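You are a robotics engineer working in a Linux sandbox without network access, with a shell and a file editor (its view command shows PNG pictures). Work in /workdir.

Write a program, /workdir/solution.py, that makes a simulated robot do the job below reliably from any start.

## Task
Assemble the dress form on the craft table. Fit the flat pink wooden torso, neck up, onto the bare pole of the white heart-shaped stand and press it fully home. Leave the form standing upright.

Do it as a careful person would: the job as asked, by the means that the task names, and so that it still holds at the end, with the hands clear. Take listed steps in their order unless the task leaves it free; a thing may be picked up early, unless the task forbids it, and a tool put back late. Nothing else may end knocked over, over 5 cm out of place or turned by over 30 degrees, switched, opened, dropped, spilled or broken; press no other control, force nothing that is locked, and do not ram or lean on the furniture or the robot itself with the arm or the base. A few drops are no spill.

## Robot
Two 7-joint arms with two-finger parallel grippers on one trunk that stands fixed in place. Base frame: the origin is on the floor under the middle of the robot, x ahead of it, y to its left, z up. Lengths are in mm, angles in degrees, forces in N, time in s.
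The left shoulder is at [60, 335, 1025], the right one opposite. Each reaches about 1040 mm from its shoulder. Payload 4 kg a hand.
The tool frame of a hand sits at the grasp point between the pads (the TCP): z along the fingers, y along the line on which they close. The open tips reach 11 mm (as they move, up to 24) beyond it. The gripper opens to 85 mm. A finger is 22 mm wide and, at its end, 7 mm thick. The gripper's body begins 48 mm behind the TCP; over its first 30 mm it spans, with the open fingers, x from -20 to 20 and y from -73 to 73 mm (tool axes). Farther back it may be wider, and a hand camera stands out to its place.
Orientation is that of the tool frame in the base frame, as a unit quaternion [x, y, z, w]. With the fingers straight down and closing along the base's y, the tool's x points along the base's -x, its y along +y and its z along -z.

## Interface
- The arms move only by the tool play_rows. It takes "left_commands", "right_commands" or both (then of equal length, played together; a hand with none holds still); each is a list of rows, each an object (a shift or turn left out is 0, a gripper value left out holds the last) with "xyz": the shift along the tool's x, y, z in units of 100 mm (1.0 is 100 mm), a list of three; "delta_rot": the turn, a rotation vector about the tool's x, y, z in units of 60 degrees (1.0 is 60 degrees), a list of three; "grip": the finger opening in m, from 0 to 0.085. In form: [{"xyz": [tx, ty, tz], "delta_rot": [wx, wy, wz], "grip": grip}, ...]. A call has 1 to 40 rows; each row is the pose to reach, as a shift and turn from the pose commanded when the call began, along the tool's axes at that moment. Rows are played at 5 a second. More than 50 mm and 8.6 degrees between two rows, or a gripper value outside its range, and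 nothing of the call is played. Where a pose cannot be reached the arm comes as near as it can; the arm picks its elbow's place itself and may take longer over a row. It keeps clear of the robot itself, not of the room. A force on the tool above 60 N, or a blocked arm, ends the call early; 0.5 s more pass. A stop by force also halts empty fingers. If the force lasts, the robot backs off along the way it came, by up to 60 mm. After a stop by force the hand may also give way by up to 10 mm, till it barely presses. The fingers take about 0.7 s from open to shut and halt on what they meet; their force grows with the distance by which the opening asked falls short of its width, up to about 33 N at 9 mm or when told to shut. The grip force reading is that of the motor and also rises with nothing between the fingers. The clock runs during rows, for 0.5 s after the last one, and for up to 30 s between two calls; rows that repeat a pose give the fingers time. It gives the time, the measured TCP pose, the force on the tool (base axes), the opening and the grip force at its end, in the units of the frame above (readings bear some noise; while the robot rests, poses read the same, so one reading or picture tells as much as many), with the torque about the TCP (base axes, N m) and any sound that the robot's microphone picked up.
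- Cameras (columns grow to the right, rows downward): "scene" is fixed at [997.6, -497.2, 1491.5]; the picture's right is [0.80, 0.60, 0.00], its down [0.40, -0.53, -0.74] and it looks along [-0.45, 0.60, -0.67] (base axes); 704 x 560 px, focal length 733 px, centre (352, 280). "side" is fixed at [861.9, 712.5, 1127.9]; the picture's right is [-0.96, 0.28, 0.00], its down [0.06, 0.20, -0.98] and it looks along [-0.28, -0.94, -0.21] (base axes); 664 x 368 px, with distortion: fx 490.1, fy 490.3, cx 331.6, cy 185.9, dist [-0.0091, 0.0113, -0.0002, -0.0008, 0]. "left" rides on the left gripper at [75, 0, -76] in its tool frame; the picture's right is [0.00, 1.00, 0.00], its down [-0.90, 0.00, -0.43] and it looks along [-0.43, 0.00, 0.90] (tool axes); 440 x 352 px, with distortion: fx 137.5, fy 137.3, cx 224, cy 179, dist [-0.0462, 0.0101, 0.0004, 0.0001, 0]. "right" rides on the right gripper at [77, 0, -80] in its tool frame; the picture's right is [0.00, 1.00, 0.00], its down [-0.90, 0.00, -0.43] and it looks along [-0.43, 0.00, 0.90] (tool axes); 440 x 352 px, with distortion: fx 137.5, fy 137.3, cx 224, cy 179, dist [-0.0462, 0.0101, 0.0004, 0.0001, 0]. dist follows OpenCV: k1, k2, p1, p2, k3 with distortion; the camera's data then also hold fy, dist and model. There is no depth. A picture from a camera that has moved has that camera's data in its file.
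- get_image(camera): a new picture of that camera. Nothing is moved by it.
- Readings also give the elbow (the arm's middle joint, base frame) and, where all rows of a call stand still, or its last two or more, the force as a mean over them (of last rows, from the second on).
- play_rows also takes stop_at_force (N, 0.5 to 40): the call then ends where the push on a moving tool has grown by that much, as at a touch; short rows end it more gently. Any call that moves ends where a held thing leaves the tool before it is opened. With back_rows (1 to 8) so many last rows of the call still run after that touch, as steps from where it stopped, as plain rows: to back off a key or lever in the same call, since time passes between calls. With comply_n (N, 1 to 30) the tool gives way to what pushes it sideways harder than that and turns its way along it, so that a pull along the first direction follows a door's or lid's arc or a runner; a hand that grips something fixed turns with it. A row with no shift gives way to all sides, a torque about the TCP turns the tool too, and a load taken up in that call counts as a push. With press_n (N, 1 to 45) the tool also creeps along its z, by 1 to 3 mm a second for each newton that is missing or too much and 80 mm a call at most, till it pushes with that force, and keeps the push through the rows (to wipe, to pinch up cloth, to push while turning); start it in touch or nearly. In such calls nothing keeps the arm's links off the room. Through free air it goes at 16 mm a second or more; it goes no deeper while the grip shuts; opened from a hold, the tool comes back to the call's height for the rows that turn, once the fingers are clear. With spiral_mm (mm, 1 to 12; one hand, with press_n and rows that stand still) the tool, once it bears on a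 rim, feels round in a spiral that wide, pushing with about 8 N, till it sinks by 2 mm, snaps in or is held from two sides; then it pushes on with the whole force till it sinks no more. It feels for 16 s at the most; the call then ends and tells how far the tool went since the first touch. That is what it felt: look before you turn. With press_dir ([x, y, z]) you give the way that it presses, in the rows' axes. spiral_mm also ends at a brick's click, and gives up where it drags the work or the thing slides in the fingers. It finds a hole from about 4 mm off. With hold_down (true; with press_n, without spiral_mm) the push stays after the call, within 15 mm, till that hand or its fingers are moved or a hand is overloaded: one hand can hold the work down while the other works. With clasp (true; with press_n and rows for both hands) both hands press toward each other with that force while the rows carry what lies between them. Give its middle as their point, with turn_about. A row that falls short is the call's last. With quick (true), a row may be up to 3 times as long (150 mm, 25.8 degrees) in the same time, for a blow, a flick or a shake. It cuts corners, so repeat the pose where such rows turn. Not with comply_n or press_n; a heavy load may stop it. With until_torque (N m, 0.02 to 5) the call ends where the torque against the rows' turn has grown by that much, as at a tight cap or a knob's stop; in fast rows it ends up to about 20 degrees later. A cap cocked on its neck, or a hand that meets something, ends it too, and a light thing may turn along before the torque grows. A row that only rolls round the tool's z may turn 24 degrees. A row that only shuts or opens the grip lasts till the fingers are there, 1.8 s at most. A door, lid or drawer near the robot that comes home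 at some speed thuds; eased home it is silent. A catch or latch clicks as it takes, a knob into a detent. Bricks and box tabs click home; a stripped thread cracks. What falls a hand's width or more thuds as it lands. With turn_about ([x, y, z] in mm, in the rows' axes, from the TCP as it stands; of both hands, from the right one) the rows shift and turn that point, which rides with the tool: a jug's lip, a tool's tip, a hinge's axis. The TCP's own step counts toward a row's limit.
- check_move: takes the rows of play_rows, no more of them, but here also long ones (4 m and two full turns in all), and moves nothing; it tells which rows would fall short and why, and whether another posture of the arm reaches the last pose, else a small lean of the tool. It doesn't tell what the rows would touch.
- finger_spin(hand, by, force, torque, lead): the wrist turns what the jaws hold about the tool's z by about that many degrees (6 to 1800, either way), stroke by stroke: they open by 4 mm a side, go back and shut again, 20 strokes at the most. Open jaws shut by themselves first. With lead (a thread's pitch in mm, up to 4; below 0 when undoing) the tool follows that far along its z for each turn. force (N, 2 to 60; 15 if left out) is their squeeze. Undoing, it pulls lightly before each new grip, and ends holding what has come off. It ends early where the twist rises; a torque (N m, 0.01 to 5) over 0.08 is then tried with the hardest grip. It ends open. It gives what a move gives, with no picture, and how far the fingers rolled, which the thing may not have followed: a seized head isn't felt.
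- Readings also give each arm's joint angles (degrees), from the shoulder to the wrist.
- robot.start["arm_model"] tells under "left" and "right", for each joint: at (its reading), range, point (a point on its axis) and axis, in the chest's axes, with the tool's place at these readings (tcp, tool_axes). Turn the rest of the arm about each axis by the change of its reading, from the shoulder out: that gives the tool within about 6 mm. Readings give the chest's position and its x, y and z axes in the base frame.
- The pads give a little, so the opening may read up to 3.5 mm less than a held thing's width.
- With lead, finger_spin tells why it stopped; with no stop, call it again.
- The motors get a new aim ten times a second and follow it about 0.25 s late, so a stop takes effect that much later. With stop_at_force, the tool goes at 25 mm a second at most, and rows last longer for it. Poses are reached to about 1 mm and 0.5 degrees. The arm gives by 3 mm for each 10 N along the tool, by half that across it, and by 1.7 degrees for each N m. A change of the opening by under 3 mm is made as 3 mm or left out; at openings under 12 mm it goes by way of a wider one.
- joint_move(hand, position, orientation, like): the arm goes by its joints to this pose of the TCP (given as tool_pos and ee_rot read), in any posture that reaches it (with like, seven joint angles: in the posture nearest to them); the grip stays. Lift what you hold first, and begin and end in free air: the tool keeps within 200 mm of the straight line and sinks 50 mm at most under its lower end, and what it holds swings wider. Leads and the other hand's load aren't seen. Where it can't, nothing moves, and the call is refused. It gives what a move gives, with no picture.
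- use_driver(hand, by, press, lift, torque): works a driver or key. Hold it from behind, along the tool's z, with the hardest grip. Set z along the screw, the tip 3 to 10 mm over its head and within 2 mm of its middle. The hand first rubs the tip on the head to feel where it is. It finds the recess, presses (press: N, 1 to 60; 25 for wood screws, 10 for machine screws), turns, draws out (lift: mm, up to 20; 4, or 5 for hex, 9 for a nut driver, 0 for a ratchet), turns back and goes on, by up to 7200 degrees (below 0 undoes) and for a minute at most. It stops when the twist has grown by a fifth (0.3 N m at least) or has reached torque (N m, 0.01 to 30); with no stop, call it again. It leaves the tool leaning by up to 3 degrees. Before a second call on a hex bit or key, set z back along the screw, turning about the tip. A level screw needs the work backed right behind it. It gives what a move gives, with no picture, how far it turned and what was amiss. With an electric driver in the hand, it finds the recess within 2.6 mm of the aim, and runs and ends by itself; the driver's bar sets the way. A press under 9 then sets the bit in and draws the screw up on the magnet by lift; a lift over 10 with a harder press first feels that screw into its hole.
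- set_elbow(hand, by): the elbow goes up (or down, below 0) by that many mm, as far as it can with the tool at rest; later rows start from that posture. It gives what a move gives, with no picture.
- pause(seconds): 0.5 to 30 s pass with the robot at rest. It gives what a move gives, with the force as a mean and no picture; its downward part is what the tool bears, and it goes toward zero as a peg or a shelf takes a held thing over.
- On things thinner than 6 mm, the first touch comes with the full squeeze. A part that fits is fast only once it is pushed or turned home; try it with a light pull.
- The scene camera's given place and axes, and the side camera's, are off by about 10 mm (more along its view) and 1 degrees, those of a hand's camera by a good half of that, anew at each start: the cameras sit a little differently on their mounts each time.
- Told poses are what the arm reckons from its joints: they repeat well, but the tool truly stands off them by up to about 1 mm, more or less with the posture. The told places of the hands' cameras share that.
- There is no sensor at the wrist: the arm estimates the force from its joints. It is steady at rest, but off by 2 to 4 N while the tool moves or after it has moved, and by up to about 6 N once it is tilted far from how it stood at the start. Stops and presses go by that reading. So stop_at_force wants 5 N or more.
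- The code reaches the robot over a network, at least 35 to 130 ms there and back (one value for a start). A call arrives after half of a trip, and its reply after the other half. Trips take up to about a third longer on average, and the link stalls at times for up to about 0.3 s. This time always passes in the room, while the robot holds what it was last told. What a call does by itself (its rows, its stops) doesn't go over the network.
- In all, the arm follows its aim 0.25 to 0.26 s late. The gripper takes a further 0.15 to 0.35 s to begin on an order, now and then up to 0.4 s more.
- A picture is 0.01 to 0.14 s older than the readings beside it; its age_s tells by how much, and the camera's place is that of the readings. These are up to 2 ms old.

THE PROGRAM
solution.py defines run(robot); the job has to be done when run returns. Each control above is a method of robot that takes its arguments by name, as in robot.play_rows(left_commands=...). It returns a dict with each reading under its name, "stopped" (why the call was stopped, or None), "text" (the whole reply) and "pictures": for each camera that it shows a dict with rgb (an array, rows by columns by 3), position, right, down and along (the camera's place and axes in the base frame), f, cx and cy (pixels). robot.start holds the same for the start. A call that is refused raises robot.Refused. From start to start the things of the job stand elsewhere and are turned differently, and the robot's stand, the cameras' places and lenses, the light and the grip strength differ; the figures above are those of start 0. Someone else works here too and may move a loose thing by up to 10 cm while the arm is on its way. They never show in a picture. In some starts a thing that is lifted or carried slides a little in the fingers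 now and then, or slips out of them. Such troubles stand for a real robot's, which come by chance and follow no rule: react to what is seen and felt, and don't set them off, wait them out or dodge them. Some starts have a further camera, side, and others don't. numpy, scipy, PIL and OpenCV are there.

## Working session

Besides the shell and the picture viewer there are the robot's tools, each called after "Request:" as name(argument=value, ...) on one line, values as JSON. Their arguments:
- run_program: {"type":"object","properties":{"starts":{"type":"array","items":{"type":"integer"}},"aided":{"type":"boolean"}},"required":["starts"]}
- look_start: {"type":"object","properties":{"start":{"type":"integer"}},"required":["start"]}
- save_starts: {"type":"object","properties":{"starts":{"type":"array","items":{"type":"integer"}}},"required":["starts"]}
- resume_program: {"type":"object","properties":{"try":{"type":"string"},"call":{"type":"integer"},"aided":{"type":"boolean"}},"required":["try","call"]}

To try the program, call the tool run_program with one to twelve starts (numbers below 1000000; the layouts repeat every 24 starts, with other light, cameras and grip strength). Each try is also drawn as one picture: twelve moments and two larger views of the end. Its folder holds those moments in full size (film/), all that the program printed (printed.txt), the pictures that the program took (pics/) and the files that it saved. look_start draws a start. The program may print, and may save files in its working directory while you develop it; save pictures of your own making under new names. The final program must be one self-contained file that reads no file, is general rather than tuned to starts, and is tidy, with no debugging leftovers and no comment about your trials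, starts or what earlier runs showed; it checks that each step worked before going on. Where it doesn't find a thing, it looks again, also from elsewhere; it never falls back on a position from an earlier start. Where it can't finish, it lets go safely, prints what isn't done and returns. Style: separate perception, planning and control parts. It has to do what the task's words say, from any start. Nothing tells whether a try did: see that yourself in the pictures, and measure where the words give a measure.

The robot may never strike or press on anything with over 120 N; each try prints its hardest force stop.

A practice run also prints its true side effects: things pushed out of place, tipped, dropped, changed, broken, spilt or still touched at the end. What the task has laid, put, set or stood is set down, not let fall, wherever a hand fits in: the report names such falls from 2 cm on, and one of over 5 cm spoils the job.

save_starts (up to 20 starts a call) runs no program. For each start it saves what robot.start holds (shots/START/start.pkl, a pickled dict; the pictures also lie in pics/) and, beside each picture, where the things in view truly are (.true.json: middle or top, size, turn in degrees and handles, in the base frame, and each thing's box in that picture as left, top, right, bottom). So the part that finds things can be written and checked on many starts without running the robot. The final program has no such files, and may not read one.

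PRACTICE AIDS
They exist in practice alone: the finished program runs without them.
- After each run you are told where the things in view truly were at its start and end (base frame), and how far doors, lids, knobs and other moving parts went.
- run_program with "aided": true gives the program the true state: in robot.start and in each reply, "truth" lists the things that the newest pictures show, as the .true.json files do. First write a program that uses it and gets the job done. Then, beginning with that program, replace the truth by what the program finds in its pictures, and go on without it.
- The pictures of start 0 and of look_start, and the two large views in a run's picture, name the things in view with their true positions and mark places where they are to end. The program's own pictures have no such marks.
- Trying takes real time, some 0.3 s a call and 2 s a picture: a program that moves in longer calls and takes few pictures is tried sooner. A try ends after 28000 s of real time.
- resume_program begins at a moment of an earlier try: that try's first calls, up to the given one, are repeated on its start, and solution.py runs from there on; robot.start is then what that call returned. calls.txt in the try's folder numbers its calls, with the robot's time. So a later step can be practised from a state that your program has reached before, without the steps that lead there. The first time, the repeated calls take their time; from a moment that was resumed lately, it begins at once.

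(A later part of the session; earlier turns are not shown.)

View /tmp/m.png

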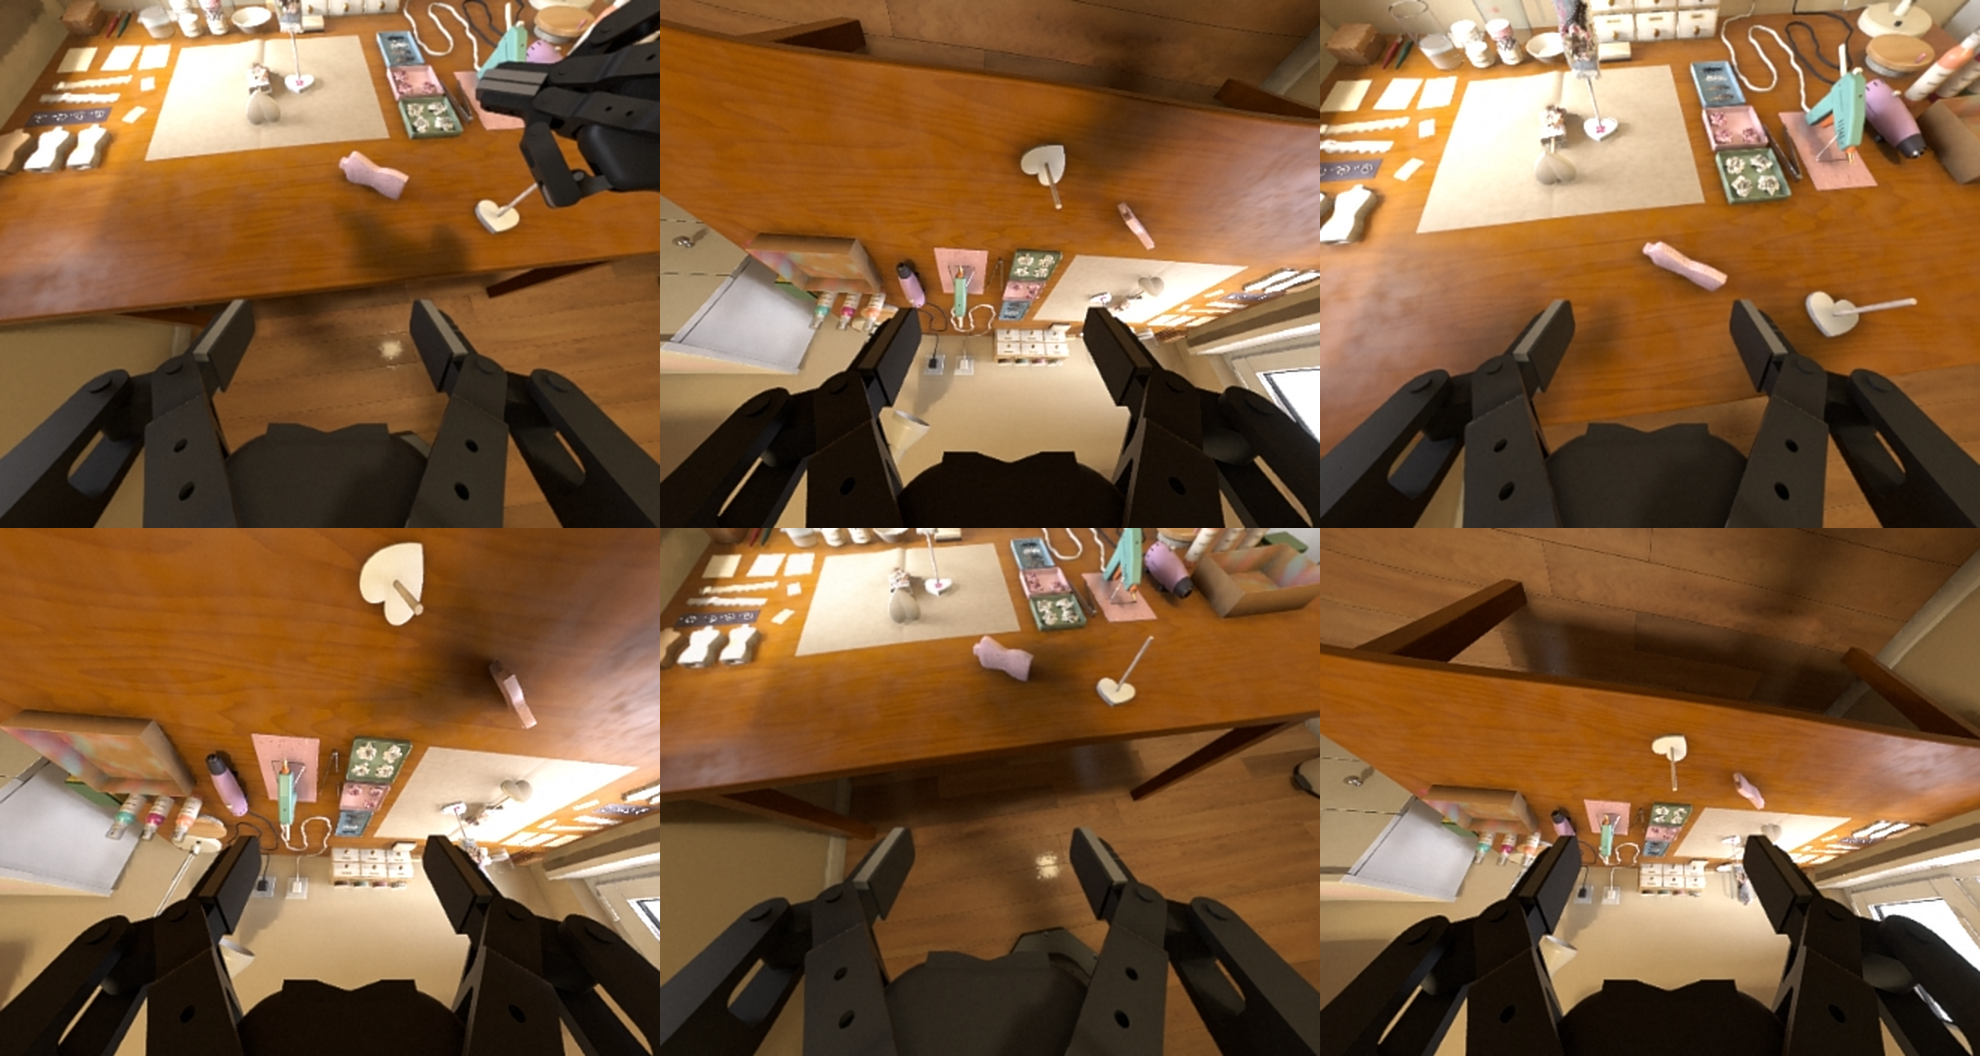

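```bash
cd /workdir; cat src/b_perception.py
```

```text
# ---------------------------------------------------------------- perception

TABLE_HEIGHT = 760.0
WORK_ZONE = ((540, 1100), (-620, 520))      # the table within reach of either arm

Edges = namedtuple("Edges", "points tangents group blur")
Evidence = namedtuple("Evidence", "information pull support")


def look_up(image, pixels):
    columns, rows = np.moveaxis(np.rint(pixels).astype(int), -1, 0)
    return image[rows.clip(0, image.shape[0] - 1), columns.clip(0, image.shape[1] - 1)]


def smooth_slope(profile):
    return gaussian_filter1d(profile, 1.4, axis=1, order=1, mode="nearest")


class View:
    """One picture of a hand's camera, with its lens and its told place."""

    def __init__(self, hand, picture):
        self.hand, self.eye = hand, hand + " eye"
        self.rgb = picture["rgb"].astype(np.float32)
        axes = np.column_stack([picture["right"], picture["down"], picture["along"]])
        self.told = frame(Rotation.from_matrix(axes).as_matrix(), picture["position"])
        self.focal = np.array([picture["f"], picture.get("fy", picture["f"])])
        self.centre = np.array([picture["cx"], picture["cy"]])
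        self.distortion = picture.get("dist", np.zeros(5))
        smooth = cv2.GaussianBlur(self.rgb, (0, 0), 0.9)
        dy, dx = np.gradient(smooth, axis=(0, 1))
        slope = dx + 1j * dy
        self.grain = (slope ** 2).sum(2) / ((np.abs(slope) ** 2).sum(2) + 12.0 ** 2)
        self.pink = np.log(smooth + 10) @ [1, -2, 1]    # white, brown and wood are below zero

    def project(self, points):
        depth = np.maximum(points[..., 2], 1.0)
        a, b = np.clip(points[..., 0] / depth, -3, 3), np.clip(points[..., 1] / depth, -3, 3)
        k1, k2, p1, p2, k3 = self.distortion
        r = a * a + b * b
        radial = 1 + r * (k1 + r * (k2 + r * k3))
        return np.stack([a * radial + 2 * p1 * a * b + p2 * (r + 2 * a * a),
                         b * radial + 2 * p2 * a * b + p1 * (r + 2 * b * b)],
                        -1) * self.focal + self.centre

    def shows(self, points, margin=5):
        pixels, size = self.project(points), np.array(self.rgb.shape[1::-1])
        return (points[..., 2] > 20) & ((pixels > margin) & (pixels < size - 1 - margin)).all(-1)

    def sample(self, pixels):
        return cv2.remap(self.rgb, pixels.astype(np.float32), None, cv2.INTER_CUBIC,
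                         borderMode=cv2.BORDER_REPLICATE)

    def alignment(self, pixels, normals):
        """From 1 where a clear edge has this normal to -1 where one crosses it."""
        return (look_up(self.grain, pixels) * (normals @ [1, -1j]) ** 2).real

    def across(self, points, tangents):
        """Pixels of edge points and the edges' normals in the picture."""
        pixels = self.project(points)
        along = unit(self.project(points + 0.1 * tangents) - pixels)
        return pixels, np.stack([-along[..., 1], along[..., 0]], -1)

    def nearest_edges(self, pixels, normals, reach, round_hue=None):
        """Offset and strength of the colour edge next to each pixel, along its normal.

        A round thing is shaded up to its edge, so there only leaving its hue counts.
        """
        steps = np.arange(-reach - 2.5, reach + 2.6, 0.5)
        lines = pixels[:, None] + steps[:, None] * normals[:, None]
        aside = (normals[:, ::-1] * [1, -1])[:, None]
        profile = sum(self.sample(lines + k * aside) for k in (-1, 0, 1)) / 3
        if round_hue is None:
            slope = 2 * np.linalg.norm(smooth_slope(profile), axis=2)
        else:
            slope = 4 * smooth_slope(np.linalg.norm(np.cross(profile, round_hue), axis=2))
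        before, here, after = slope[:, :-2], slope[:, 1:-1], slope[:, 2:]
        steps = steps[1:-1]
        peaks = here * ((here >= before) & (here > after) & (np.abs(steps) <= reach))
        best = np.arange(len(pixels)), (peaks * np.exp(-(steps / reach) ** 2)).argmax(1)
        bend = np.minimum(before + after - 2 * here, -1e-6)
        return (steps + np.clip(0.25 * (before - after) / bend, -0.25, 0.25))[best], peaks[best]


def plate_edges(view, shape, pose):
    """The edges of a plate that face the camera; a thin wall counts as one blurred edge."""
    eye = inverse(pose)[:3, 3]
    near, far = shape.high, shape.low
    if eye[2] < (near + far) / 2:
        near, far = far, near
    front, back = shape.points + near * UP, shape.points + far * UP
    tangents = np.cross(UP, shape.normals) * np.sign(near - far)
    sight = unit(eye - front)
    wall = (sight * shape.normals).sum(1)
    face = sight[:, 2] * np.sign(near - far) > 0.15
    pixels, normals = view.across(apply(pose, front), tangents @ pose[:3, :3].T)
    width = np.abs(((view.project(apply(pose, back)) - pixels) * normals).sum(1))
    broad = (wall > 0) & (width > 3.5) & (face | (wall > 0.4))
    thin = (wall > 0) & (width <= 3.5) & face
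    kinds = [(front, tangents, face & (wall <= 0), 0 * width),
             ((front + back) / 2, tangents, thin, width / 2),
             (front, tangents, broad, 0 * width),
             (back, tangents, broad, 0 * width)]
    return [Edges(p[use], t[use], np.full(use.sum(), k), blur[use])
            for k, (p, t, use, blur) in enumerate(kinds)]


def pole_edges(pose):
    """The two flanks of the stand's pole."""
    aside = unit(np.cross(UP, inverse(pose)[:3, 3])) * POLE_RADIUS
    axis = np.arange(HEART.high + 6, POLE_TOP - 2, 2.5)[:, None] * UP
    return [Edges(axis + side * aside, np.tile(side * UP, (len(axis), 1)),
                  np.full(len(axis), group), np.zeros(len(axis)))
            for group, side in ((4, 1), (5, -1))]


def visible_edges(view, part, pose, screens):
    """The part's edges in this picture, less those behind screens (pose, boxes)."""
    pieces = plate_edges(view, PLATES[part], pose)
    if part == "stand":
        pieces += pole_edges(pose)
    edges = Edges(*map(np.concatenate, zip(*pieces)))
    points = apply(pose, edges.points)
    keep = view.shows(points)
    for place, boxes in screens:
        back = inverse(place)
        keep &= ~behind_boxes(boxes, back[:3, 3], apply(back, points))
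    return Edges(*[field[keep] for field in edges])


def inside(points):
    """Points of the torso's outline drawn well into it."""
    return (points - MIDDLES["torso"]) * (0.6, 0.9, 0.3) + MIDDLES["torso"]


def pink_patch(view, pose):
    """Whether the picture is pink within the torso's outline, and not around it."""
    within, around = (look_up(view.pink, view.project(apply(pose, points)))
                      for points in (inside(TORSO.points), TORSO.points + 10 * TORSO.normals))
    return np.median(within) > -0.05 and np.mean(around > 0.04) < 0.25


def edge_motion(view, edges, pose):
    """Pixels and normals of edges, and how far each moves for a small step of the part."""
    points = apply(pose, edges.points)
    pixels, normals = view.across(points, edges.tangents @ pose[:3, :3].T)
    slide = np.column_stack([((view.project(points + 0.01 * axis) - pixels) * normals).sum(1)
                             for axis in pose[:3, :3].T]) / 0.01
    return pixels, normals, np.hstack([slide, np.radians(np.cross(edges.points, slide))])


def coarse_match(view, part, edges, pose, spread):
    """The best pose on a grid over the three doubts that show most in the picture."""
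    _, normals, motion = edge_motion(view, edges, pose)
    root = np.linalg.cholesky(spread + 1e-9 * np.eye(6))
    _, sizes, modes = np.linalg.svd(motion @ root / np.sqrt(len(motion)), full_matrices=False)
    ranges = [np.linspace(-3, 3, 2 * min(round(2.5 * size), 12) + 1) if size > 0.4 else [0.0]
              for size in sizes[:3]]
    grid = np.array(list(itertools.product(*ranges)))
    grid = grid[(grid ** 2).sum(1) < 12]
    steps = grid @ modes[:3] @ root.T
    turns = Rotation.from_rotvec(steps[:, 3:], degrees=True).as_matrix()

    def pixels(points):
        return view.project(apply(pose, points @ turns.transpose(0, 2, 1) + steps[:, None, :3]))

    score = view.alignment(pixels(edges.points[::2]), normals[::2]).mean(1)
    score -= 0.006 * (grid ** 2).sum(1)
    if part == "torso":
        score += 2 * look_up(view.pink, pixels(inside(edges.points[::4]))).clip(-0.2, 0.1).mean(1)
    return pose @ to_pose(steps[score.argmax()])


def weigh_edges(view, edges, pose, reach, slack):
    """What the picture's edges say about a small step of the part from this pose.

    Light and blur shift all edges of one kind alike, so each kind has a free offset,
    and the plate's outline as a whole may be off by `slack` pixels.
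    """
    pixels, normals, motion = edge_motion(view, edges, pose)
    offset, strength = view.nearest_edges(pixels, normals, reach)
    pole = edges.group >= 4
    if pole.any():
        axis = view.project(apply(pose, edges.points[pole] * UP))
        hue = unit(np.median(view.sample(axis[None])[0], axis=0))
        offset[pole], strength[pole] = view.nearest_edges(pixels[pole], normals[pole], reach, hue)
    found = (strength > 5) & (view.alignment(pixels + offset[:, None] * normals, normals) > 0.12)
    noise = np.hypot(0.3, 4 / np.maximum(strength, 1)) + 2 * edges.blur ** 2
    weight = found / noise ** 2 / (1 + (offset / (0.4 * reach + edges.blur)) ** 2) ** 2
    shared = np.column_stack([0.3 * (edges.group[:, None] == np.arange(6)), 2 * edges.blur,
                              slack * normals * (edges.group[:, None] < 4)])
    both = np.hstack([motion, shared])
    normal, pull = both.T @ (both * weight[:, None]), both.T @ (offset * weight)
    free = normal[:6, 6:] @ np.linalg.inv(normal[6:, 6:] + np.eye(shared.shape[1]))
    agrees = found & (np.abs(offset) < 1.0 + edges.blur)
    return Evidence(normal[:6, :6] - free @ normal[6:, :6], pull[:6] - free @ pull[6:],
                    agrees.mean())


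def spot(view, camera, part, table_height, cell=2.0):
    """Likely poses of a part that lies on the table, the best first.

    The picture is laid onto the plane of the part's top and matched with its outline.
    Both parts are far bluer than the wood.
    """
    shape = PLATES[part]
    xs, ys = (np.arange(*span, cell) for span in WORK_ZONE)
    plane = np.stack([*np.meshgrid(xs, ys), np.full((len(ys), len(xs)), table_height)], -1)
    points = apply(inverse(camera), plane + (shape.high - shape.low) * UP)
    blue = np.sqrt(np.maximum(view.sample(view.project(points))[..., 2], 0) + 10)
    slope = np.dstack(np.gradient(cv2.GaussianBlur(blue, (0, 0), 1.0))[::-1])
    field = slope / np.sqrt((slope ** 2).sum(2, keepdims=True) + 0.35 ** 2)
    field = (field * view.shows(points)[..., None]).astype(np.float32)
    middle = shape.points.mean(0)
    half = int(np.linalg.norm(shape.points - middle, axis=1).max() / cell) + 2
    field = cv2.copyMakeBorder(field, half, half, half, half, cv2.BORDER_CONSTANT)
    yaws, scores = np.arange(0, 360, 6), []
    for yaw in yaws:
        stencil = np.zeros((2 * half + 1, 2 * half + 1, 2), np.float32)
        cells = np.rint(apply(turn(z=yaw), shape.points - middle) / cell).astype(int) + half
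        np.add.at(stencil, (cells[:, 1], cells[:, 0]), -apply(turn(z=yaw), shape.normals)[:, :2])
        scores.append(cv2.matchTemplate(field, stencil, cv2.TM_CCORR) / len(cells))
    best, which = np.max(scores, 0), np.argmax(scores, 0)
    places = []
    while len(places) < 5 and best.max() > 0.45:
        row, column = np.unravel_index(best.argmax(), best.shape)
        places.append(shift(xs[column], ys[row], -shape.low)
                      @ turn(z=yaws[which[row, column]]) @ shift(*-middle))
        cv2.circle(best, (int(column), int(row)), int(30 / cell), 0, -1)
    return places


class Mount:
    """Where a hand's camera is told to ride, and the steady offset of the tool's reading.

    Both add up to the camera's told place; they come apart as the hand turns.
    """

    PRIOR, DOUBT, READING_NOISE = (77, 0, -80, 0, 0, 0), (2, 0.3, 2, 1, 1, 1), 0.2

    def __init__(self, tool, camera):
        self.rotation = tool[:3, :3].T @ camera[:3, :3]
        self.information = np.diag(1 / np.square(self.DOUBT))
        self.pull = self.information @ self.PRIOR
        self.add(tool, camera)

    def add(self, tool, camera):
        effect = np.hstack([tool[:3, :3], np.eye(3)]) / self.READING_NOISE
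        self.information = self.information + effect.T @ effect
        self.pull = self.pull + effect.T @ (camera - tool)[:3, 3] / self.READING_NOISE
        place, offset = np.split(np.linalg.solve(self.information, self.pull), 2)
        self.pose, self.offset = frame(self.rotation, place), shift(*offset)


class Scene:
    """Poses of the parts, hands and cameras, with their joint uncertainty.

    Every node has a pose in its parent. A hand's own pose is the small amount by
    which it stands off the place that the arm tells.
    """

    NODES = ("table", "stand", "torso", "left", "right", "left eye", "right eye")
    ARM_DOUBT = (0.5, 0.5, 0.5, 0.1, 0.1, 0.1)
    LYING_DOUBT = (12, 12, 0.2, 0.1, 0.1, 5)
    SEATED_DOUBT = (1, 3, 1, 1, 8, 1)
    CONVINCING = {"stand": 0.65, "torso": 0.75}
    OUTLINE_SLACK = {"stand": 0.4, "torso": 0.1}

    def __init__(self, start):
        self.parent, self.local, self.told, self.gap, self.mount = {}, {}, {}, {}, {}
        self.spread = np.zeros((6 * len(self.NODES),) * 2)
        self.place("table", None, shift(z=TABLE_HEIGHT), (0, 0, 5, 0, 0, 0))
        self.read(start)
        for hand in HANDS:
            self.place(hand, None, np.eye(4), self.ARM_DOUBT)
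            self.mount[hand] = Mount(self.told[hand], View(hand, start["pictures"][hand]).told)
            self.place(hand + " eye", hand, self.mount[hand].pose, (4, 4, 5, 0.6, 0.6, 0.6))

    def span(self, node):
        first = 6 * self.NODES.index(node)
        return slice(first, first + 6)

    def knows(self, node):
        return node in self.local

    def forget(self, node):
        self.local.pop(node, None)
        self.parent.pop(node, None)

    def place(self, node, parent, pose, doubt, about=np.eye(4)):
        self.parent[node], self.local[node] = parent, pose
        self.spread[self.span(node)] = self.spread[:, self.span(node)] = 0
        self.loosen(node, doubt, about)

    def loosen(self, node, doubt, about=np.eye(4)):
        """Adds doubt, given along and about the axes of the frame `about` in the node."""
        root = carry_over(inverse(about)) * doubt
        self.spread[self.span(node), self.span(node)] += root @ root.T

    def pose(self, node):
        if node in HANDS:
            return self.mount[node].offset @ self.told[node] @ self.local[node]
        parent = self.parent[node]
        return self.pose(parent) @ self.local[node] if parent else self.local[node]

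    def middle(self, part):
        return apply(self.pose(part), MIDDLES[part])

    def pole_top(self):
        return apply(self.pose("stand"), POLE_TOP * UP)

    def grasp(self):
        """The holding tool in the torso's frame."""
        return inverse(self.local["torso"])

    def as_told(self, hand, tool):
        """The pose that the arm would tell with its tool truly at this pose."""
        return inverse(self.mount[hand].offset) @ tool @ inverse(self.local[hand])

    def tell(self, hand, pose):
        """Takes a hand's told pose; its error is another one the farther it has moved."""
        if self.knows(hand):
            step = to_step(inverse(self.told[hand]) @ pose)
            kept = np.exp(-(np.linalg.norm(step[:3]) / 600 + np.linalg.norm(step[3:]) / 120))
            self.local[hand] = to_pose(kept * to_step(self.local[hand]))
            self.spread[self.span(hand)] *= kept
            self.spread[:, self.span(hand)] *= kept
            self.loosen(hand, np.sqrt(1 - kept ** 2) * np.array(self.ARM_DOUBT))
        self.told[hand] = pose

    def read(self, reply):
        for hand in HANDS:
            rotation = Rotation.from_quat(reply[hand + "_ee_rot"]).as_matrix()
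            self.tell(hand, frame(rotation, reply[hand + "_tool_pos"]))
            self.gap[hand] = reply[hand + "_finger_gap"]

    def take(self, view):
        """A hand camera's place is told more finely than that of its tool."""
        mount = self.mount[view.hand]
        seat = inverse(mount.pose) @ self.local[view.eye]
        mount.add(self.told[view.hand], view.told)
        self.local[view.eye] = mount.pose @ seat
        self.tell(view.hand, inverse(mount.offset) @ view.told @ inverse(mount.pose))
        return view

    def camera(self, view):
        return self.pose(view.eye)

    def feel_table(self, hand):
        """Takes in that the lowest corner of this hand rests on the table."""
        corners = apply(self.pose(hand), box_points(hand_boxes(self.gap[hand])))
        pose, effect = self.relative(hand, "table")
        row = pose[2, :3] @ effect[:3]
        gain = self.spread @ row / (row @ self.spread @ row + 0.5 ** 2)
        step = gain * (self.pose("table")[2, 3] - corners[:, 2].min())
        self.local = {node: at @ to_pose(step[self.span(node)]) for node, at in self.local.items()}
        self.spread = self.spread - np.outer(gain, row @ self.spread)

    def relative(self, part, observer):
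        """The part's pose in the observer's frame, and how each node's step changes it."""
        pose, effect = self.pose(part), np.zeros((6, len(self.spread)))
        for node, sign in ((part, 1), (observer, -1)):
            while node:
                effect[:, self.span(node)] += sign * carry_over(inverse(self.pose(node)) @ pose)
                node = self.parent[node]
        return inverse(self.pose(observer)) @ pose, effect

    def screens(self, view, part):
        """What may stand between a camera and the part, in the camera's frame."""
        bodies = [(hand, hand_boxes(self.gap[hand])[:-1 if hand == view.hand else None])
                  for hand in HANDS]
        if part == "stand" and self.knows("torso"):
            bodies.append(("torso", TORSO_BOX))
        back = inverse(self.camera(view))
        return [(back @ self.pose(node), boxes + [[-2], [2]]) for node, boxes in bodies]

    def fit(self, view, part, needed=0.6):
        """Refines all poses by the part's edges in a hand camera's picture.

        Returns the share of edges that agree (None if the part is out of view), and
        changes nothing if that is less than needed.
        """
        before = dict(self.local)
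        pose, effect = self.relative(part, view.eye)
        edges = visible_edges(view, part, pose, self.screens(view, part))
        if len(edges.points) < 25:
            return None
        guess = coarse_match(view, part, edges, pose, effect @ self.spread @ effect.T)
        step = np.zeros(len(self.spread))
        for reach in (4, 3, 3, 2, 2, 1.5, 1.5):
            edges = visible_edges(view, part, guess, self.screens(view, part))
            if len(edges.points) < 20:
                self.local = before
                return None
            evidence = weigh_edges(view, edges, guess, reach, self.OUTLINE_SLACK[part])
            gain = self.spread @ effect.T @ np.linalg.inv(
                np.eye(6) + evidence.information @ effect @ self.spread @ effect.T)
            lag = to_step(inverse(guess) @ pose) - effect @ step
            step = gain @ (evidence.pull - evidence.information @ lag)
            self.local = {node: before[node] @ to_pose(step[self.span(node)]) for node in before}
            pose, effect = self.relative(part, view.eye)
            guess = pose
        if evidence.support < needed:
            self.local = before
        else:
            self.spread = self.spread - gain @ evidence.information @ effect @ self.spread
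            self.spread = (self.spread + self.spread.T) / 2
        return evidence.support

    def find(self, view, part):
        """Looks for a part anywhere on the table, and for the torso on the pole as well."""
        guesses = [("table", pose, self.LYING_DOUBT)
                   for pose in spot(view, self.camera(view), part, self.pose("table")[2, 3])]
        if part == "torso" and self.knows("stand"):
            guesses += [("stand", turn(z=yaw) @ SEATED, self.SEATED_DOUBT)
                        for yaw in range(0, 180, 20)]
        for parent, pose, doubt in guesses:
            trial = copy.deepcopy(self)
            trial.place(part, parent, pose, doubt, shift(*MIDDLES[part]))
            if (trial.fit(view, part) or 0) >= self.CONVINCING[part] and (
                    part != "torso" or pink_patch(view, trial.relative(part, view.eye)[0])):
                vars(self).update(vars(trial))
                return True
        return False

    def track(self, view, part):
        """Whether the picture shows the part, where it was or wherever it now lies."""
        if self.knows(part):
            support = self.fit(view, part)
            if support is None or support >= 0.6 or self.parent[part] != "table":
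                return (support or 0) >= 0.6
        return self.find(view, part)
```

```bash
cd /workdir; cat src/c_planning.py src/d_control.py
```

```text
# ------------------------------------------------------------------ planning

# A way to hold the torso: where the pads lie, what they span, how wide they are on
# their way there, and how far the torso may then sit off its planned pose.
Hold = namedtuple("Hold", "place width opening doubt")
HIPS = Hold(shift(y=HIP_HEIGHT), HIP_WIDTH, 64.0, (0.3, 2, 1.5, 4, 1, 3))
FACES = Hold(shift(y=73), 2 * TORSO.high, 48.0, (2, 2, 0.15, 0.3, 0.3, 4))

STAND_POINTS = np.vstack([HEART.points[::4] + HEART.high * UP,
                          np.linspace(0, POLE_TOP, 12)[:, None] * UP])


def cheapest(options):
    return min(options, key=lambda option: option[0], default=None)


def hip_grasp(lean):
    """The tool in the lying torso's frame: across the hips, the camera at the hole's end."""
    lowest = 11 * abs(np.sin(np.radians(lean)))
    beyond = (TORSO.high - 0.5 - lowest) / np.cos(np.radians(lean))
    return (HIPS.place @ turn(z=90) @ turn(y=180 + lean)
            @ shift(x=lean / 8, z=beyond - tip_reach(HIP_WIDTH)))


def face_grasp(dip, side):
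    """The tool in the torso's frame: pads on the faces, the camera at the hole's end."""
    return FACES.place @ turn(y=90 * side) @ turn(z=-90) @ turn(y=dip) @ shift(z=-4)


def flat(middle, yaw):
    """The torso face up with its middle at this place."""
    return shift(*middle) @ turn(z=yaw) @ inverse(shift(*MIDDLES["torso"]))


def upright(place, heading, grasp):
    """The torso neck up with its hole at this place, the holding tool on this heading."""
    pose = turn(x=90)
    return shift(*place) @ turn(z=heading - bearing((pose @ grasp)[:3, 2])) @ pose


def glide(start, goal, long_way=False):
    """The pose at a share of the way as a function, the way's length and its turn and roll."""
    change = inverse(start) @ goal
    swing = unit(np.cross(UP, change[:3, 2])) * angle_between(UP, change[:3, 2])
    roll = bearing((inverse(turn(*swing)) @ change)[:, 0])
    if long_way:
        roll -= np.copysign(360, roll)

    def at(share):
        return start @ shift(*share * change[:3, 3]) @ turn(*share * swing) @ turn(z=share * roll)

    return at, np.linalg.norm(change[:3, 3]), np.hypot(np.linalg.norm(swing), roll), roll


def leg(start, goal, stride, twist=7.5, long_way=False):
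    """Poses from start to goal, no farther apart than this, with a soft start and stop."""
    at, length, angle, _ = glide(start, goal, long_way)
    count = int(np.ceil(max(length / stride, angle / twist, 1)))
    pace = np.r_[0.5, np.ones(count - 1), 0.5] if count > 2 else np.ones(count)
    return [at(share) for share in np.cumsum(pace) / pace.sum()]


class Planner:
    """Chooses grasps, places and ways that are within reach and clear of everything."""

    def __init__(self, start, scene):
        self.scene, self.shoulder, self.roll_sign = scene, {}, {}
        self.inland = None      # an x at which the torso is known to lie safely on the table
        chest = frame(np.transpose(start["chest axes"]), start["chest position"])
        for hand in HANDS:
            model = start["arm_model"][hand]
            shoulder, elbow, wrist = np.array(model["point"])[[1, 3, 5]]
            self.shoulder[hand] = apply(chest, shoulder)
            self.roll_sign[hand] = np.sign(np.dot(model["axis"][6], model["tool_axes"][2]))
        self.upper_arm, self.forearm, self.hand_length = np.linalg.norm(
            np.diff([shoulder, elbow, wrist, model["tcp"]], axis=0), axis=1)
        self.arm_length = self.upper_arm + self.forearm

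    def wrist(self, tool):
        return tool[:3, 3] - self.hand_length * tool[:3, 2]

    def strain(self, hand, tool):
        """Grows as the arm stretches or its wrist bends; infinite out of reach."""
        arm = self.wrist(tool) - self.shoulder[hand]
        span, bend = np.linalg.norm(arm), angle_between(arm, tool[:3, 2])
        spare = self.arm_length - span
        if not 9 < spare < 440:
            return np.inf
        swivel = np.degrees(np.arccos(
            (self.forearm ** 2 + span ** 2 - self.upper_arm ** 2) / (2 * self.forearm * span)))
        return 20 / spare + (bend / 100) ** 4 if bend - swivel < 108 else np.inf

    def clearance(self, hand, tool, gap, others=True, floor=True):
        """The least room around a hand at this pose and around what it holds."""
        scene, boxes = self.scene, hand_boxes(gap)
        holder = scene.parent.get("torso")
        bodies, obstacles = [(tool, boxes)], [np.full((1, 3), 1e4)]
        if holder == hand:
            bodies.append((tool @ scene.local["torso"], TORSO_BOX))
        if scene.knows("stand"):
            obstacles.append(apply(scene.pose("stand"), STAND_POINTS))
        if others:
            other = OTHER[hand]
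            obstacles.append(apply(scene.pose(other), box_points(hand_boxes(scene.gap[other]))))
            if holder in (other, "stand"):
                obstacles.append(apply(scene.pose("torso"), TORSO.points[::3]))
        room = [box_distance(b, apply(inverse(pose), np.vstack(obstacles))) for pose, b in bodies]
        if floor:
            room += [apply(pose, box_points(b))[:, 2].min() - scene.pose("table")[2, 3]
                     for pose, b in bodies]
        return min(room)

    def inward(self, hand, place):
        """The level direction from this place toward the hand's shoulder."""
        return unit((self.shoulder[hand] - place) * [1, 1, 0])

    def routes(self, hand, start, goal, roll_joint, stride, twist):
        """Clear ways to the goal as lists of poses, the simplest first."""
        gap = self.scene.gap[hand]
        ends = [(pose[:3, 3], self.clearance(hand, pose, gap)) for pose in (start, goal)]

        def passable(pose):
            needed = [0.6 * room + 0.08 * np.linalg.norm(pose[:3, 3] - end) for end, room in ends]
            return (self.strain(hand, pose) < np.inf
                    and self.clearance(hand, pose, gap) >= min(20, *needed))

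        roll = glide(start, goal)[3]
        wound = abs(roll_joint + self.roll_sign[hand] * roll) > 170 and abs(roll) > 100
        detours = [(0, 0), (60, 0), (60, 60), (140, 60), (140, 160), (40, 200)]
        for long_way, retreat, (rise, back) in itertools.product(
                (wound, not wound), (0, 90), detours):
            first, last = start @ shift(z=-retreat), goal @ shift(z=-retreat)
            level = max(first[2, 3], last[2, 3]) + rise
            a, b = (shift(*back * self.inward(hand, pose[:3, 3]))
                    @ shift(z=level - pose[2, 3] if rise else 0) @ pose for pose in (first, last))
            stops = [start, first, a, b, last, goal]
            path = [pose for p, q in zip(stops, stops[1:]) if p is a or not np.allclose(p, q)
                    for pose in leg(p, q, stride, twist, long_way and p is a)]
            if all(map(passable, path[:-1])):
                yield path

    def drawn_in(self, hand, tool):
        """The pose, shifted toward the shoulder until the arm has some reach to spare."""
        step = shift(*10 * self.inward(hand, self.wrist(tool)))
        for _ in range(50):
            if np.linalg.norm(self.wrist(tool) - self.shoulder[hand]) > self.arm_length - 25:
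                tool = step @ tool
        return tool

    def lookout(self, hand, place, height=300):
        """A pose from which the hand's camera, kept on its present side, sees this place."""
        heading = bearing(np.subtract(place, self.shoulder[hand][:2])) / 2
        camera_above = self.scene.pose(hand)[:3, 0] @ [1, 0, 1] > 0.8
        tool = pointing(heading, 45) if camera_above else pointing(heading, 60, 180)
        ground = shift(*place) @ self.scene.pose("table") @ turn(z=heading)
        eye = apply(ground, [-0.6 * height, 0, height])
        return self.drawn_in(hand, self.eye_at(hand, tool, eye))

    def eye_at(self, hand, tool, eye):
        """The tool's pose, shifted so that its camera is at this place."""
        return shift(*eye - (tool @ self.scene.mount[hand].pose)[:3, 3]) @ tool

    def pick(self, hand, torso, dip):
        """The best (cost, grasp) by the hips of the torso lying at this pose, or None.

        To leave room for the other hand, it leans no more toward the neck than that will.
        """
        options = []
        for lean in range(-25, dip + 1, 5):
            tool = torso @ hip_grasp(lean)
            way = [tool @ shift(z=-back) for back in (0, 30, 60)]
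            room = min(self.clearance(hand, pose, HIPS.opening, False, False) for pose in way)
            strain = max(self.strain(hand, pose) for pose in way)
            if room > 3 and strain < np.inf:
                options.append((strain + (lean / 18) ** 2 + 8 / room, hip_grasp(lean)))
        return cheapest(options)

    def viewpoints(self, viewer, holder_heading):
        """Poses (cost, tool) from which the free hand sees the torso's face over the pole."""
        top = self.scene.pole_top()
        options = []
        for skew, distance, dip in itertools.product(range(-20, 50, 5), (105, 135, 170, 210),
                                                     (20, 8)):
            heading = holder_heading - SIDE[viewer] * (90 - skew)
            eye = top + apply(turn(z=heading), [-distance, 0, 0.7 * distance])
            tool = self.eye_at(viewer, pointing(heading, dip), eye)
            cost = self.strain(viewer, tool) + abs(skew) / 15 + distance / 100 - dip / 50
            if cost < np.inf:
                options.append((cost, tool))
        return sorted(options, key=lambda option: option[0])

    def viewpoint(self, viewer, holder_heading):
        """The best of these poses that is clear of the other hand as it now stands."""
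        for _, tool in self.viewpoints(viewer, holder_heading):
            if self.clearance(viewer, tool, FULLY_OPEN) > 25:
                return tool
        raise Setback("no place from which to see the hole and the pole")

    def neck_press(self, neck):
        """The hand and its pose that lay the side of the closed fingers on the neck."""
        options = []
        for hand, dip, roll in itertools.product(HANDS, (3, 10), (0, 180)):
            heading = bearing(neck - self.shoulder[hand])
            tool = (shift(*neck) @ pointing(heading, dip) @ shift(x=11, z=6 - tip_reach(0))
                    @ turn(z=roll))
            turning = angle_between(tool[:3, 0], self.scene.pose(hand)[:3, 0])
            options.append((self.strain(hand, tool) + dip / 20 + turning / 90, hand, tool))
        return cheapest(options)[1:]

    def fitting(self, hand, grasp):
        """The best (cost, heading) for holding the torso over the pole, or None."""
        top, options = self.scene.pole_top(), []
        for heading in bearing(top - self.shoulder[hand]) + np.arange(-30, 40, 10):
            views = self.viewpoints(OTHER[hand], heading)
            strain = max(self.strain(hand, upright(top + rise * UP, heading, grasp) @ grasp)
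                         for rise in (-HOLE_DEPTH, 25))
            if views and strain < np.inf:
                options.append((strain + views[0][0], heading))
        return cheapest(options)

    def partners(self):
        """The ways (cost, giver, dip of the taker) in which the hands can share the job."""
        plans = [(self.fitting(OTHER[giver], face_grasp(dip, SIDE[giver])), giver, dip)
                 for giver, dip in itertools.product(HANDS, (25, 15, 5))]
        return [(plan[0] - dip / 25, giver, dip) for plan, giver, dip in plans if plan]

    def roles(self, torso, partners):
        """The best of those for a torso lying at this pose, or None."""
        plans = [(self.pick(giver, torso, dip), cost, giver, dip) for cost, giver, dip in partners]
        return cheapest([(plan[0] + cost, giver, dip) for plan, cost, giver, dip in plans if plan])

    def free_places(self, inset):
        """Places for the torso's middle away from the stand, this far beyond its first one."""
        stand = self.scene.middle("stand")
        places = [np.array([self.inland + inset, y, stand[2] + TORSO.high])
                  for y in range(-300, 301, 60)]
        return [place for place in places if np.linalg.norm(place - stand) > 130]

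    def laying(self, hand):
        """The best (cost, tool, way) that brings the held torso down on the table, or None.

        Held by its faces it comes down leaning on its edge. The way slants so that
        the neck trails, in case that has sagged.
        """
        now, options = self.scene.pose(hand), []
        for place, yaw, tilt in itertools.product(self.free_places(10), range(0, 360, 30),
                                                  (-65, 0, 65)):
            torso = flat(place, yaw)
            tool = torso @ shift(y=35, z=90) @ turn(y=tilt) @ self.scene.grasp()
            way = torso[:3, :3] @ [0, -40, -100]
            _, length, angle, _ = glide(now, tool)
            cost = self.strain(hand, tool) + self.strain(hand, shift(*way) @ tool)
            if tool[2, 2] < -0.7 and cost < np.inf and min(
                    self.clearance(hand, pose, HIPS.opening, False, False)
                    for pose in (tool, shift(*way) @ tool)) > 25:
                options.append((cost + length / 200 + angle / 90, tool, way))
        return cheapest(options)

    def sliding(self, partners):
        """The best (cost, hand, tool, way) to slide the lying torso nearer, or None.

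        The closed fingertips bear on its middle. If no straight way to a place where it
        can be picked up is clear of the stand, it first goes sideways.
        """
        scene = self.scene
        torso, middle = scene.pose("torso"), scene.middle("torso")
        ways = [(penalty, (place - middle) * [1, 1, 0])
                for penalty, inset in enumerate((10, -20, -45)) for place in self.free_places(inset)
                if self.roles(shift(*place - middle) @ torso, partners)]
        ways += [(9, np.array([-20, y, 0])) for y in (-120, 120)]
        outline = apply(torso, TORSO.points) - scene.middle("stand")
        options = []
        for (penalty, way), hand, veer, dip in itertools.product(
                ways, HANDS, range(-50, 51, 25), (70, 50, 32)):
            stages = np.linspace(0, 1, 8)[:, None] * way
            passing = np.linalg.norm(outline + stages[:, None], axis=2).min(1)
            tool = (shift(*middle + TORSO.high * UP)
                    @ pointing(bearing(middle - self.shoulder[hand]) + veer, dip)
                    @ shift(x=11, z=-tip_reach(0)))
            poses = [tool @ shift(z=-60)] + [shift(*stage) @ tool for stage in stages]
            strain = max(self.strain(hand, pose) for pose in poses)
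            if strain < np.inf and passing.min() > min(passing[0], 36) - 6:
                room = min(self.clearance(hand, pose, 0, False, False) for pose in poses)
                if room > 6:
                    cost = penalty + strain + np.linalg.norm(way) / 200 + 10 / room
                    options.append((cost, hand, tool, way))
        return cheapest(options)

    def meeting(self, giver, dip):
        """Where the torso changes hands, flat and low, and the grasp from the taker's side."""
        torso, stand = self.scene.middle("torso"), self.scene.middle("stand")
        options = []
        for flip in (0, 180):
            grasps = {giver: self.scene.grasp(),
                      OTHER[giver]: turn(y=flip) @ face_grasp(dip, SIDE[giver])}
            for x, y, rise, yaw in itertools.product(range(-50, 100, 20), range(-300, 301, 40),
                                                     (92, 185), range(30, 151, 15)):
                pose = flat((self.inland + x, y, stand[2] + rise), yaw + flip)
                cost = (sum(self.strain(hand, pose @ grasps[hand]) for hand in HANDS)
                        + abs(x - 50) / 100 + abs(y - torso[1]) / 400 + rise / 80 + flip / 400)
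                left, right = (self.wrist(pose @ grasps[hand]) for hand in HANDS)
                if cost < np.inf and left[1] - right[1] > 220:
                    options.append((cost, pose, grasps))
        for _, pose, grasps in sorted(options, key=lambda option: option[0]):
            tools = [(hand, pose @ grasps[hand] @ shift(z=-back))
                     for hand in HANDS for back in (0, 40, 80)]
            if min(self.clearance(*tool, HIPS.opening, False) for tool in tools) > 25:
                return pose, grasps[OTHER[giver]]
        raise Setback("no room to pass the torso from hand to hand")


def tap_offsets():
    """Where to try for the hole: where it is seen, then on rings around that."""
    rings = ((0, 2), (0.5, 6), (0, 1), (1.0, 10), (1.5, 14))
    return [apply(turn(z=360 * k / count), [radius, 0, 0])
            for radius, count in rings for k in range(count)]


# ------------------------------------------------------------------- control

class Rig:
    """Moves the arms, takes the pictures and keeps the scene up to date."""

    MOST_ROWS, MOST_TURN = 40, 125

    def __init__(self, robot):
        self.robot, self.reply, self.sounds = robot, robot.start, []
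        self.scene = Scene(robot.start)
        self.planner = Planner(robot.start, self.scene)
        self.aim = dict(self.scene.told)        # the commanded poses, which rows start from
        self.hold = None                        # how the torso is held, if it is

    def holder(self):
        return self.scene.parent["torso"] if self.hold else None

    def note(self, reply):
        self.reply = reply
        self.scene.read(reply)
        self.sounds.append(str(reply.get("heard")))
        if self.hold and (self.scene.gap[self.holder()] < 0.6 * self.hold.width
                          or "left the tool" in str(reply["stopped"])):
            self.hold, self.aim = None, dict(self.scene.told)
            self.scene.forget("torso")
            raise Setback("the torso slipped out of the fingers")

    def force(self, hand):
        return np.array(self.reply[hand + "_wrist_force"])

    def view(self, hand):
        return self.scene.take(View(hand, self.robot.get_image(camera=hand)["pictures"][hand]))

    def steps(self, hand, path):
        """The poses as steps from the commanded pose, running on past half a turn."""
        steps = [np.zeros(6)]
        for pose in path:
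            step = to_step(inverse(self.aim[hand]) @ pose)
            other = np.r_[step[:3], step[3:] - 360 * unit(step[3:])]
            steps.append(min(step, other, key=lambda s: np.linalg.norm(s - steps[-1])))
        return np.array(steps[1:])

    @staticmethod
    def commands(hand, steps, gap=None):
        grip = {} if gap is None else {"grip": gap / 1000}
        return {hand + "_commands": [{"xyz": list(step[:3] / 100),
                                      "delta_rot": list(step[3:] / 60), **grip} for step in steps]}

    def play(self, hand, path, gap=None, pressing=False, **options):
        """Plays the poses; returns whether the hand was stopped on the way."""
        while path:
            steps = self.steps(hand, path[:self.MOST_ROWS])
            turned = np.maximum.accumulate(np.linalg.norm(steps[:, 3:], axis=1))
            steps = steps[turned < self.MOST_TURN]
            try:
                reply = self.robot.play_rows(**self.commands(hand, steps, gap), **options)
            except self.robot.Refused as refusal:
                raise Setback(f"a move was refused: {refusal}") from refusal
            self.aim[hand], path = path[len(steps) - 1], path[len(steps):]
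            self.note(reply)
            lag = to_step(inverse(self.aim[hand]) @ self.scene.told[hand])
            if reply["stopped"] or (not pressing and np.abs(lag).max() > 5):
                self.aim[hand] = self.scene.told[hand]
                return True
            if not pressing:
                trust = min(0.9, 0.3 + np.linalg.norm(steps[-1]) / 100)
                self.aim[hand] = self.aim[hand] @ to_pose(trust * lag)
        return False

    def line(self, hand, tool, stride):
        """The told poses along a straight way on which the tool truly gets to this pose."""
        return leg(self.aim[hand], self.scene.as_told(hand, tool), stride, twist=5)

    def move(self, hand, tool, stride=20.0):
        """A straight move through free air."""
        path = self.line(hand, tool, stride)
        if self.play(hand, path + path[-1:]):
            raise Setback(f"the {hand} hand did not get where it was sent")

    def push(self, hand, tool, stride=1.5):
        """A straight move that may meet something; the arm gives like a spring."""
        self.play(hand, self.line(hand, tool, stride), pressing=True)

    def touch(self, hand, tool):
        """Goes slowly toward this pose until it meets something."""
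        self.play(hand, self.line(hand, tool, 2.5), pressing=True, stop_at_force=6)

    def wipe(self, hand, tool):
        """A straight move during which the hand bears down steadily; then it lifts off."""
        self.play(hand, self.line(hand, tool, 8), pressing=True,
                  press_n=10, press_dir=list(-UP @ self.aim[hand][:3, :3]))
        self.push(hand, shift(z=45) @ tool, 12)
        self.aim[hand] = self.scene.told[hand]

    def grip(self, hand, gap):
        self.play(hand, [self.aim[hand]] * 2, gap, pressing=True)
        return self.scene.gap[hand]

    def can_follow(self, hand, path):
        sparse = self.steps(hand, path)[::-int(np.ceil(len(path) / self.MOST_ROWS))][::-1]
        try:
            return "fall short" not in self.robot.check_move(**self.commands(hand, sparse))["text"]
        except self.robot.Refused:
            return False

    def steer(self, hand, goal, gap):
        """Follows a clear way to a told pose, if the arm's posture allows one."""
        pace = (25, 6) if self.holder() == hand else (40, 7)
        roll_joint = self.reply[hand + "_joint angles"][6]
        for path in self.planner.routes(hand, self.aim[hand], goal, roll_joint, *pace):
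            if self.can_follow(hand, path):
                if not self.play(hand, path + path[-1:], gap):
                    return True
                if self.reply["stopped"]:
                    raise Setback(f"the {hand} hand met something on its way")
                break
        return False

    def swing(self, hand, goal):
        """Goes to a told pose by the joints, in whatever posture reaches it."""
        try:
            self.note(self.robot.joint_move(
                hand=hand, position=list(goal[:3, 3]),
                orientation=list(Rotation.from_matrix(goal[:3, :3]).as_quat())))
        except self.robot.Refused:
            return False
        self.aim[hand] = self.scene.told[hand]
        return True

    def travel(self, hand, tool, gap=None):
        """Goes to a pose; if need be, the arm changes its posture well above the table."""
        goal = self.scene.as_told(hand, tool)
        if self.planner.clearance(hand, tool, self.scene.gap[hand]) < 3:
            raise Setback(f"there is no room where the {hand} hand has to go")
        if self.steer(hand, goal, gap):
            return
        high = self.scene.pose("table")[2, 3] + 290
        start, end = (self.planner.drawn_in(hand, shift(z=max(0, high - pose[2, 3])) @ pose)
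                      for pose in (self.aim[hand], goal))
        self.steer(hand, start, gap)
        if not (self.aim[hand][2, 3] > high - 110 and self.swing(hand, end)
                and self.steer(hand, goal, gap)):
            raise Setback(f"the {hand} arm finds no way")
```

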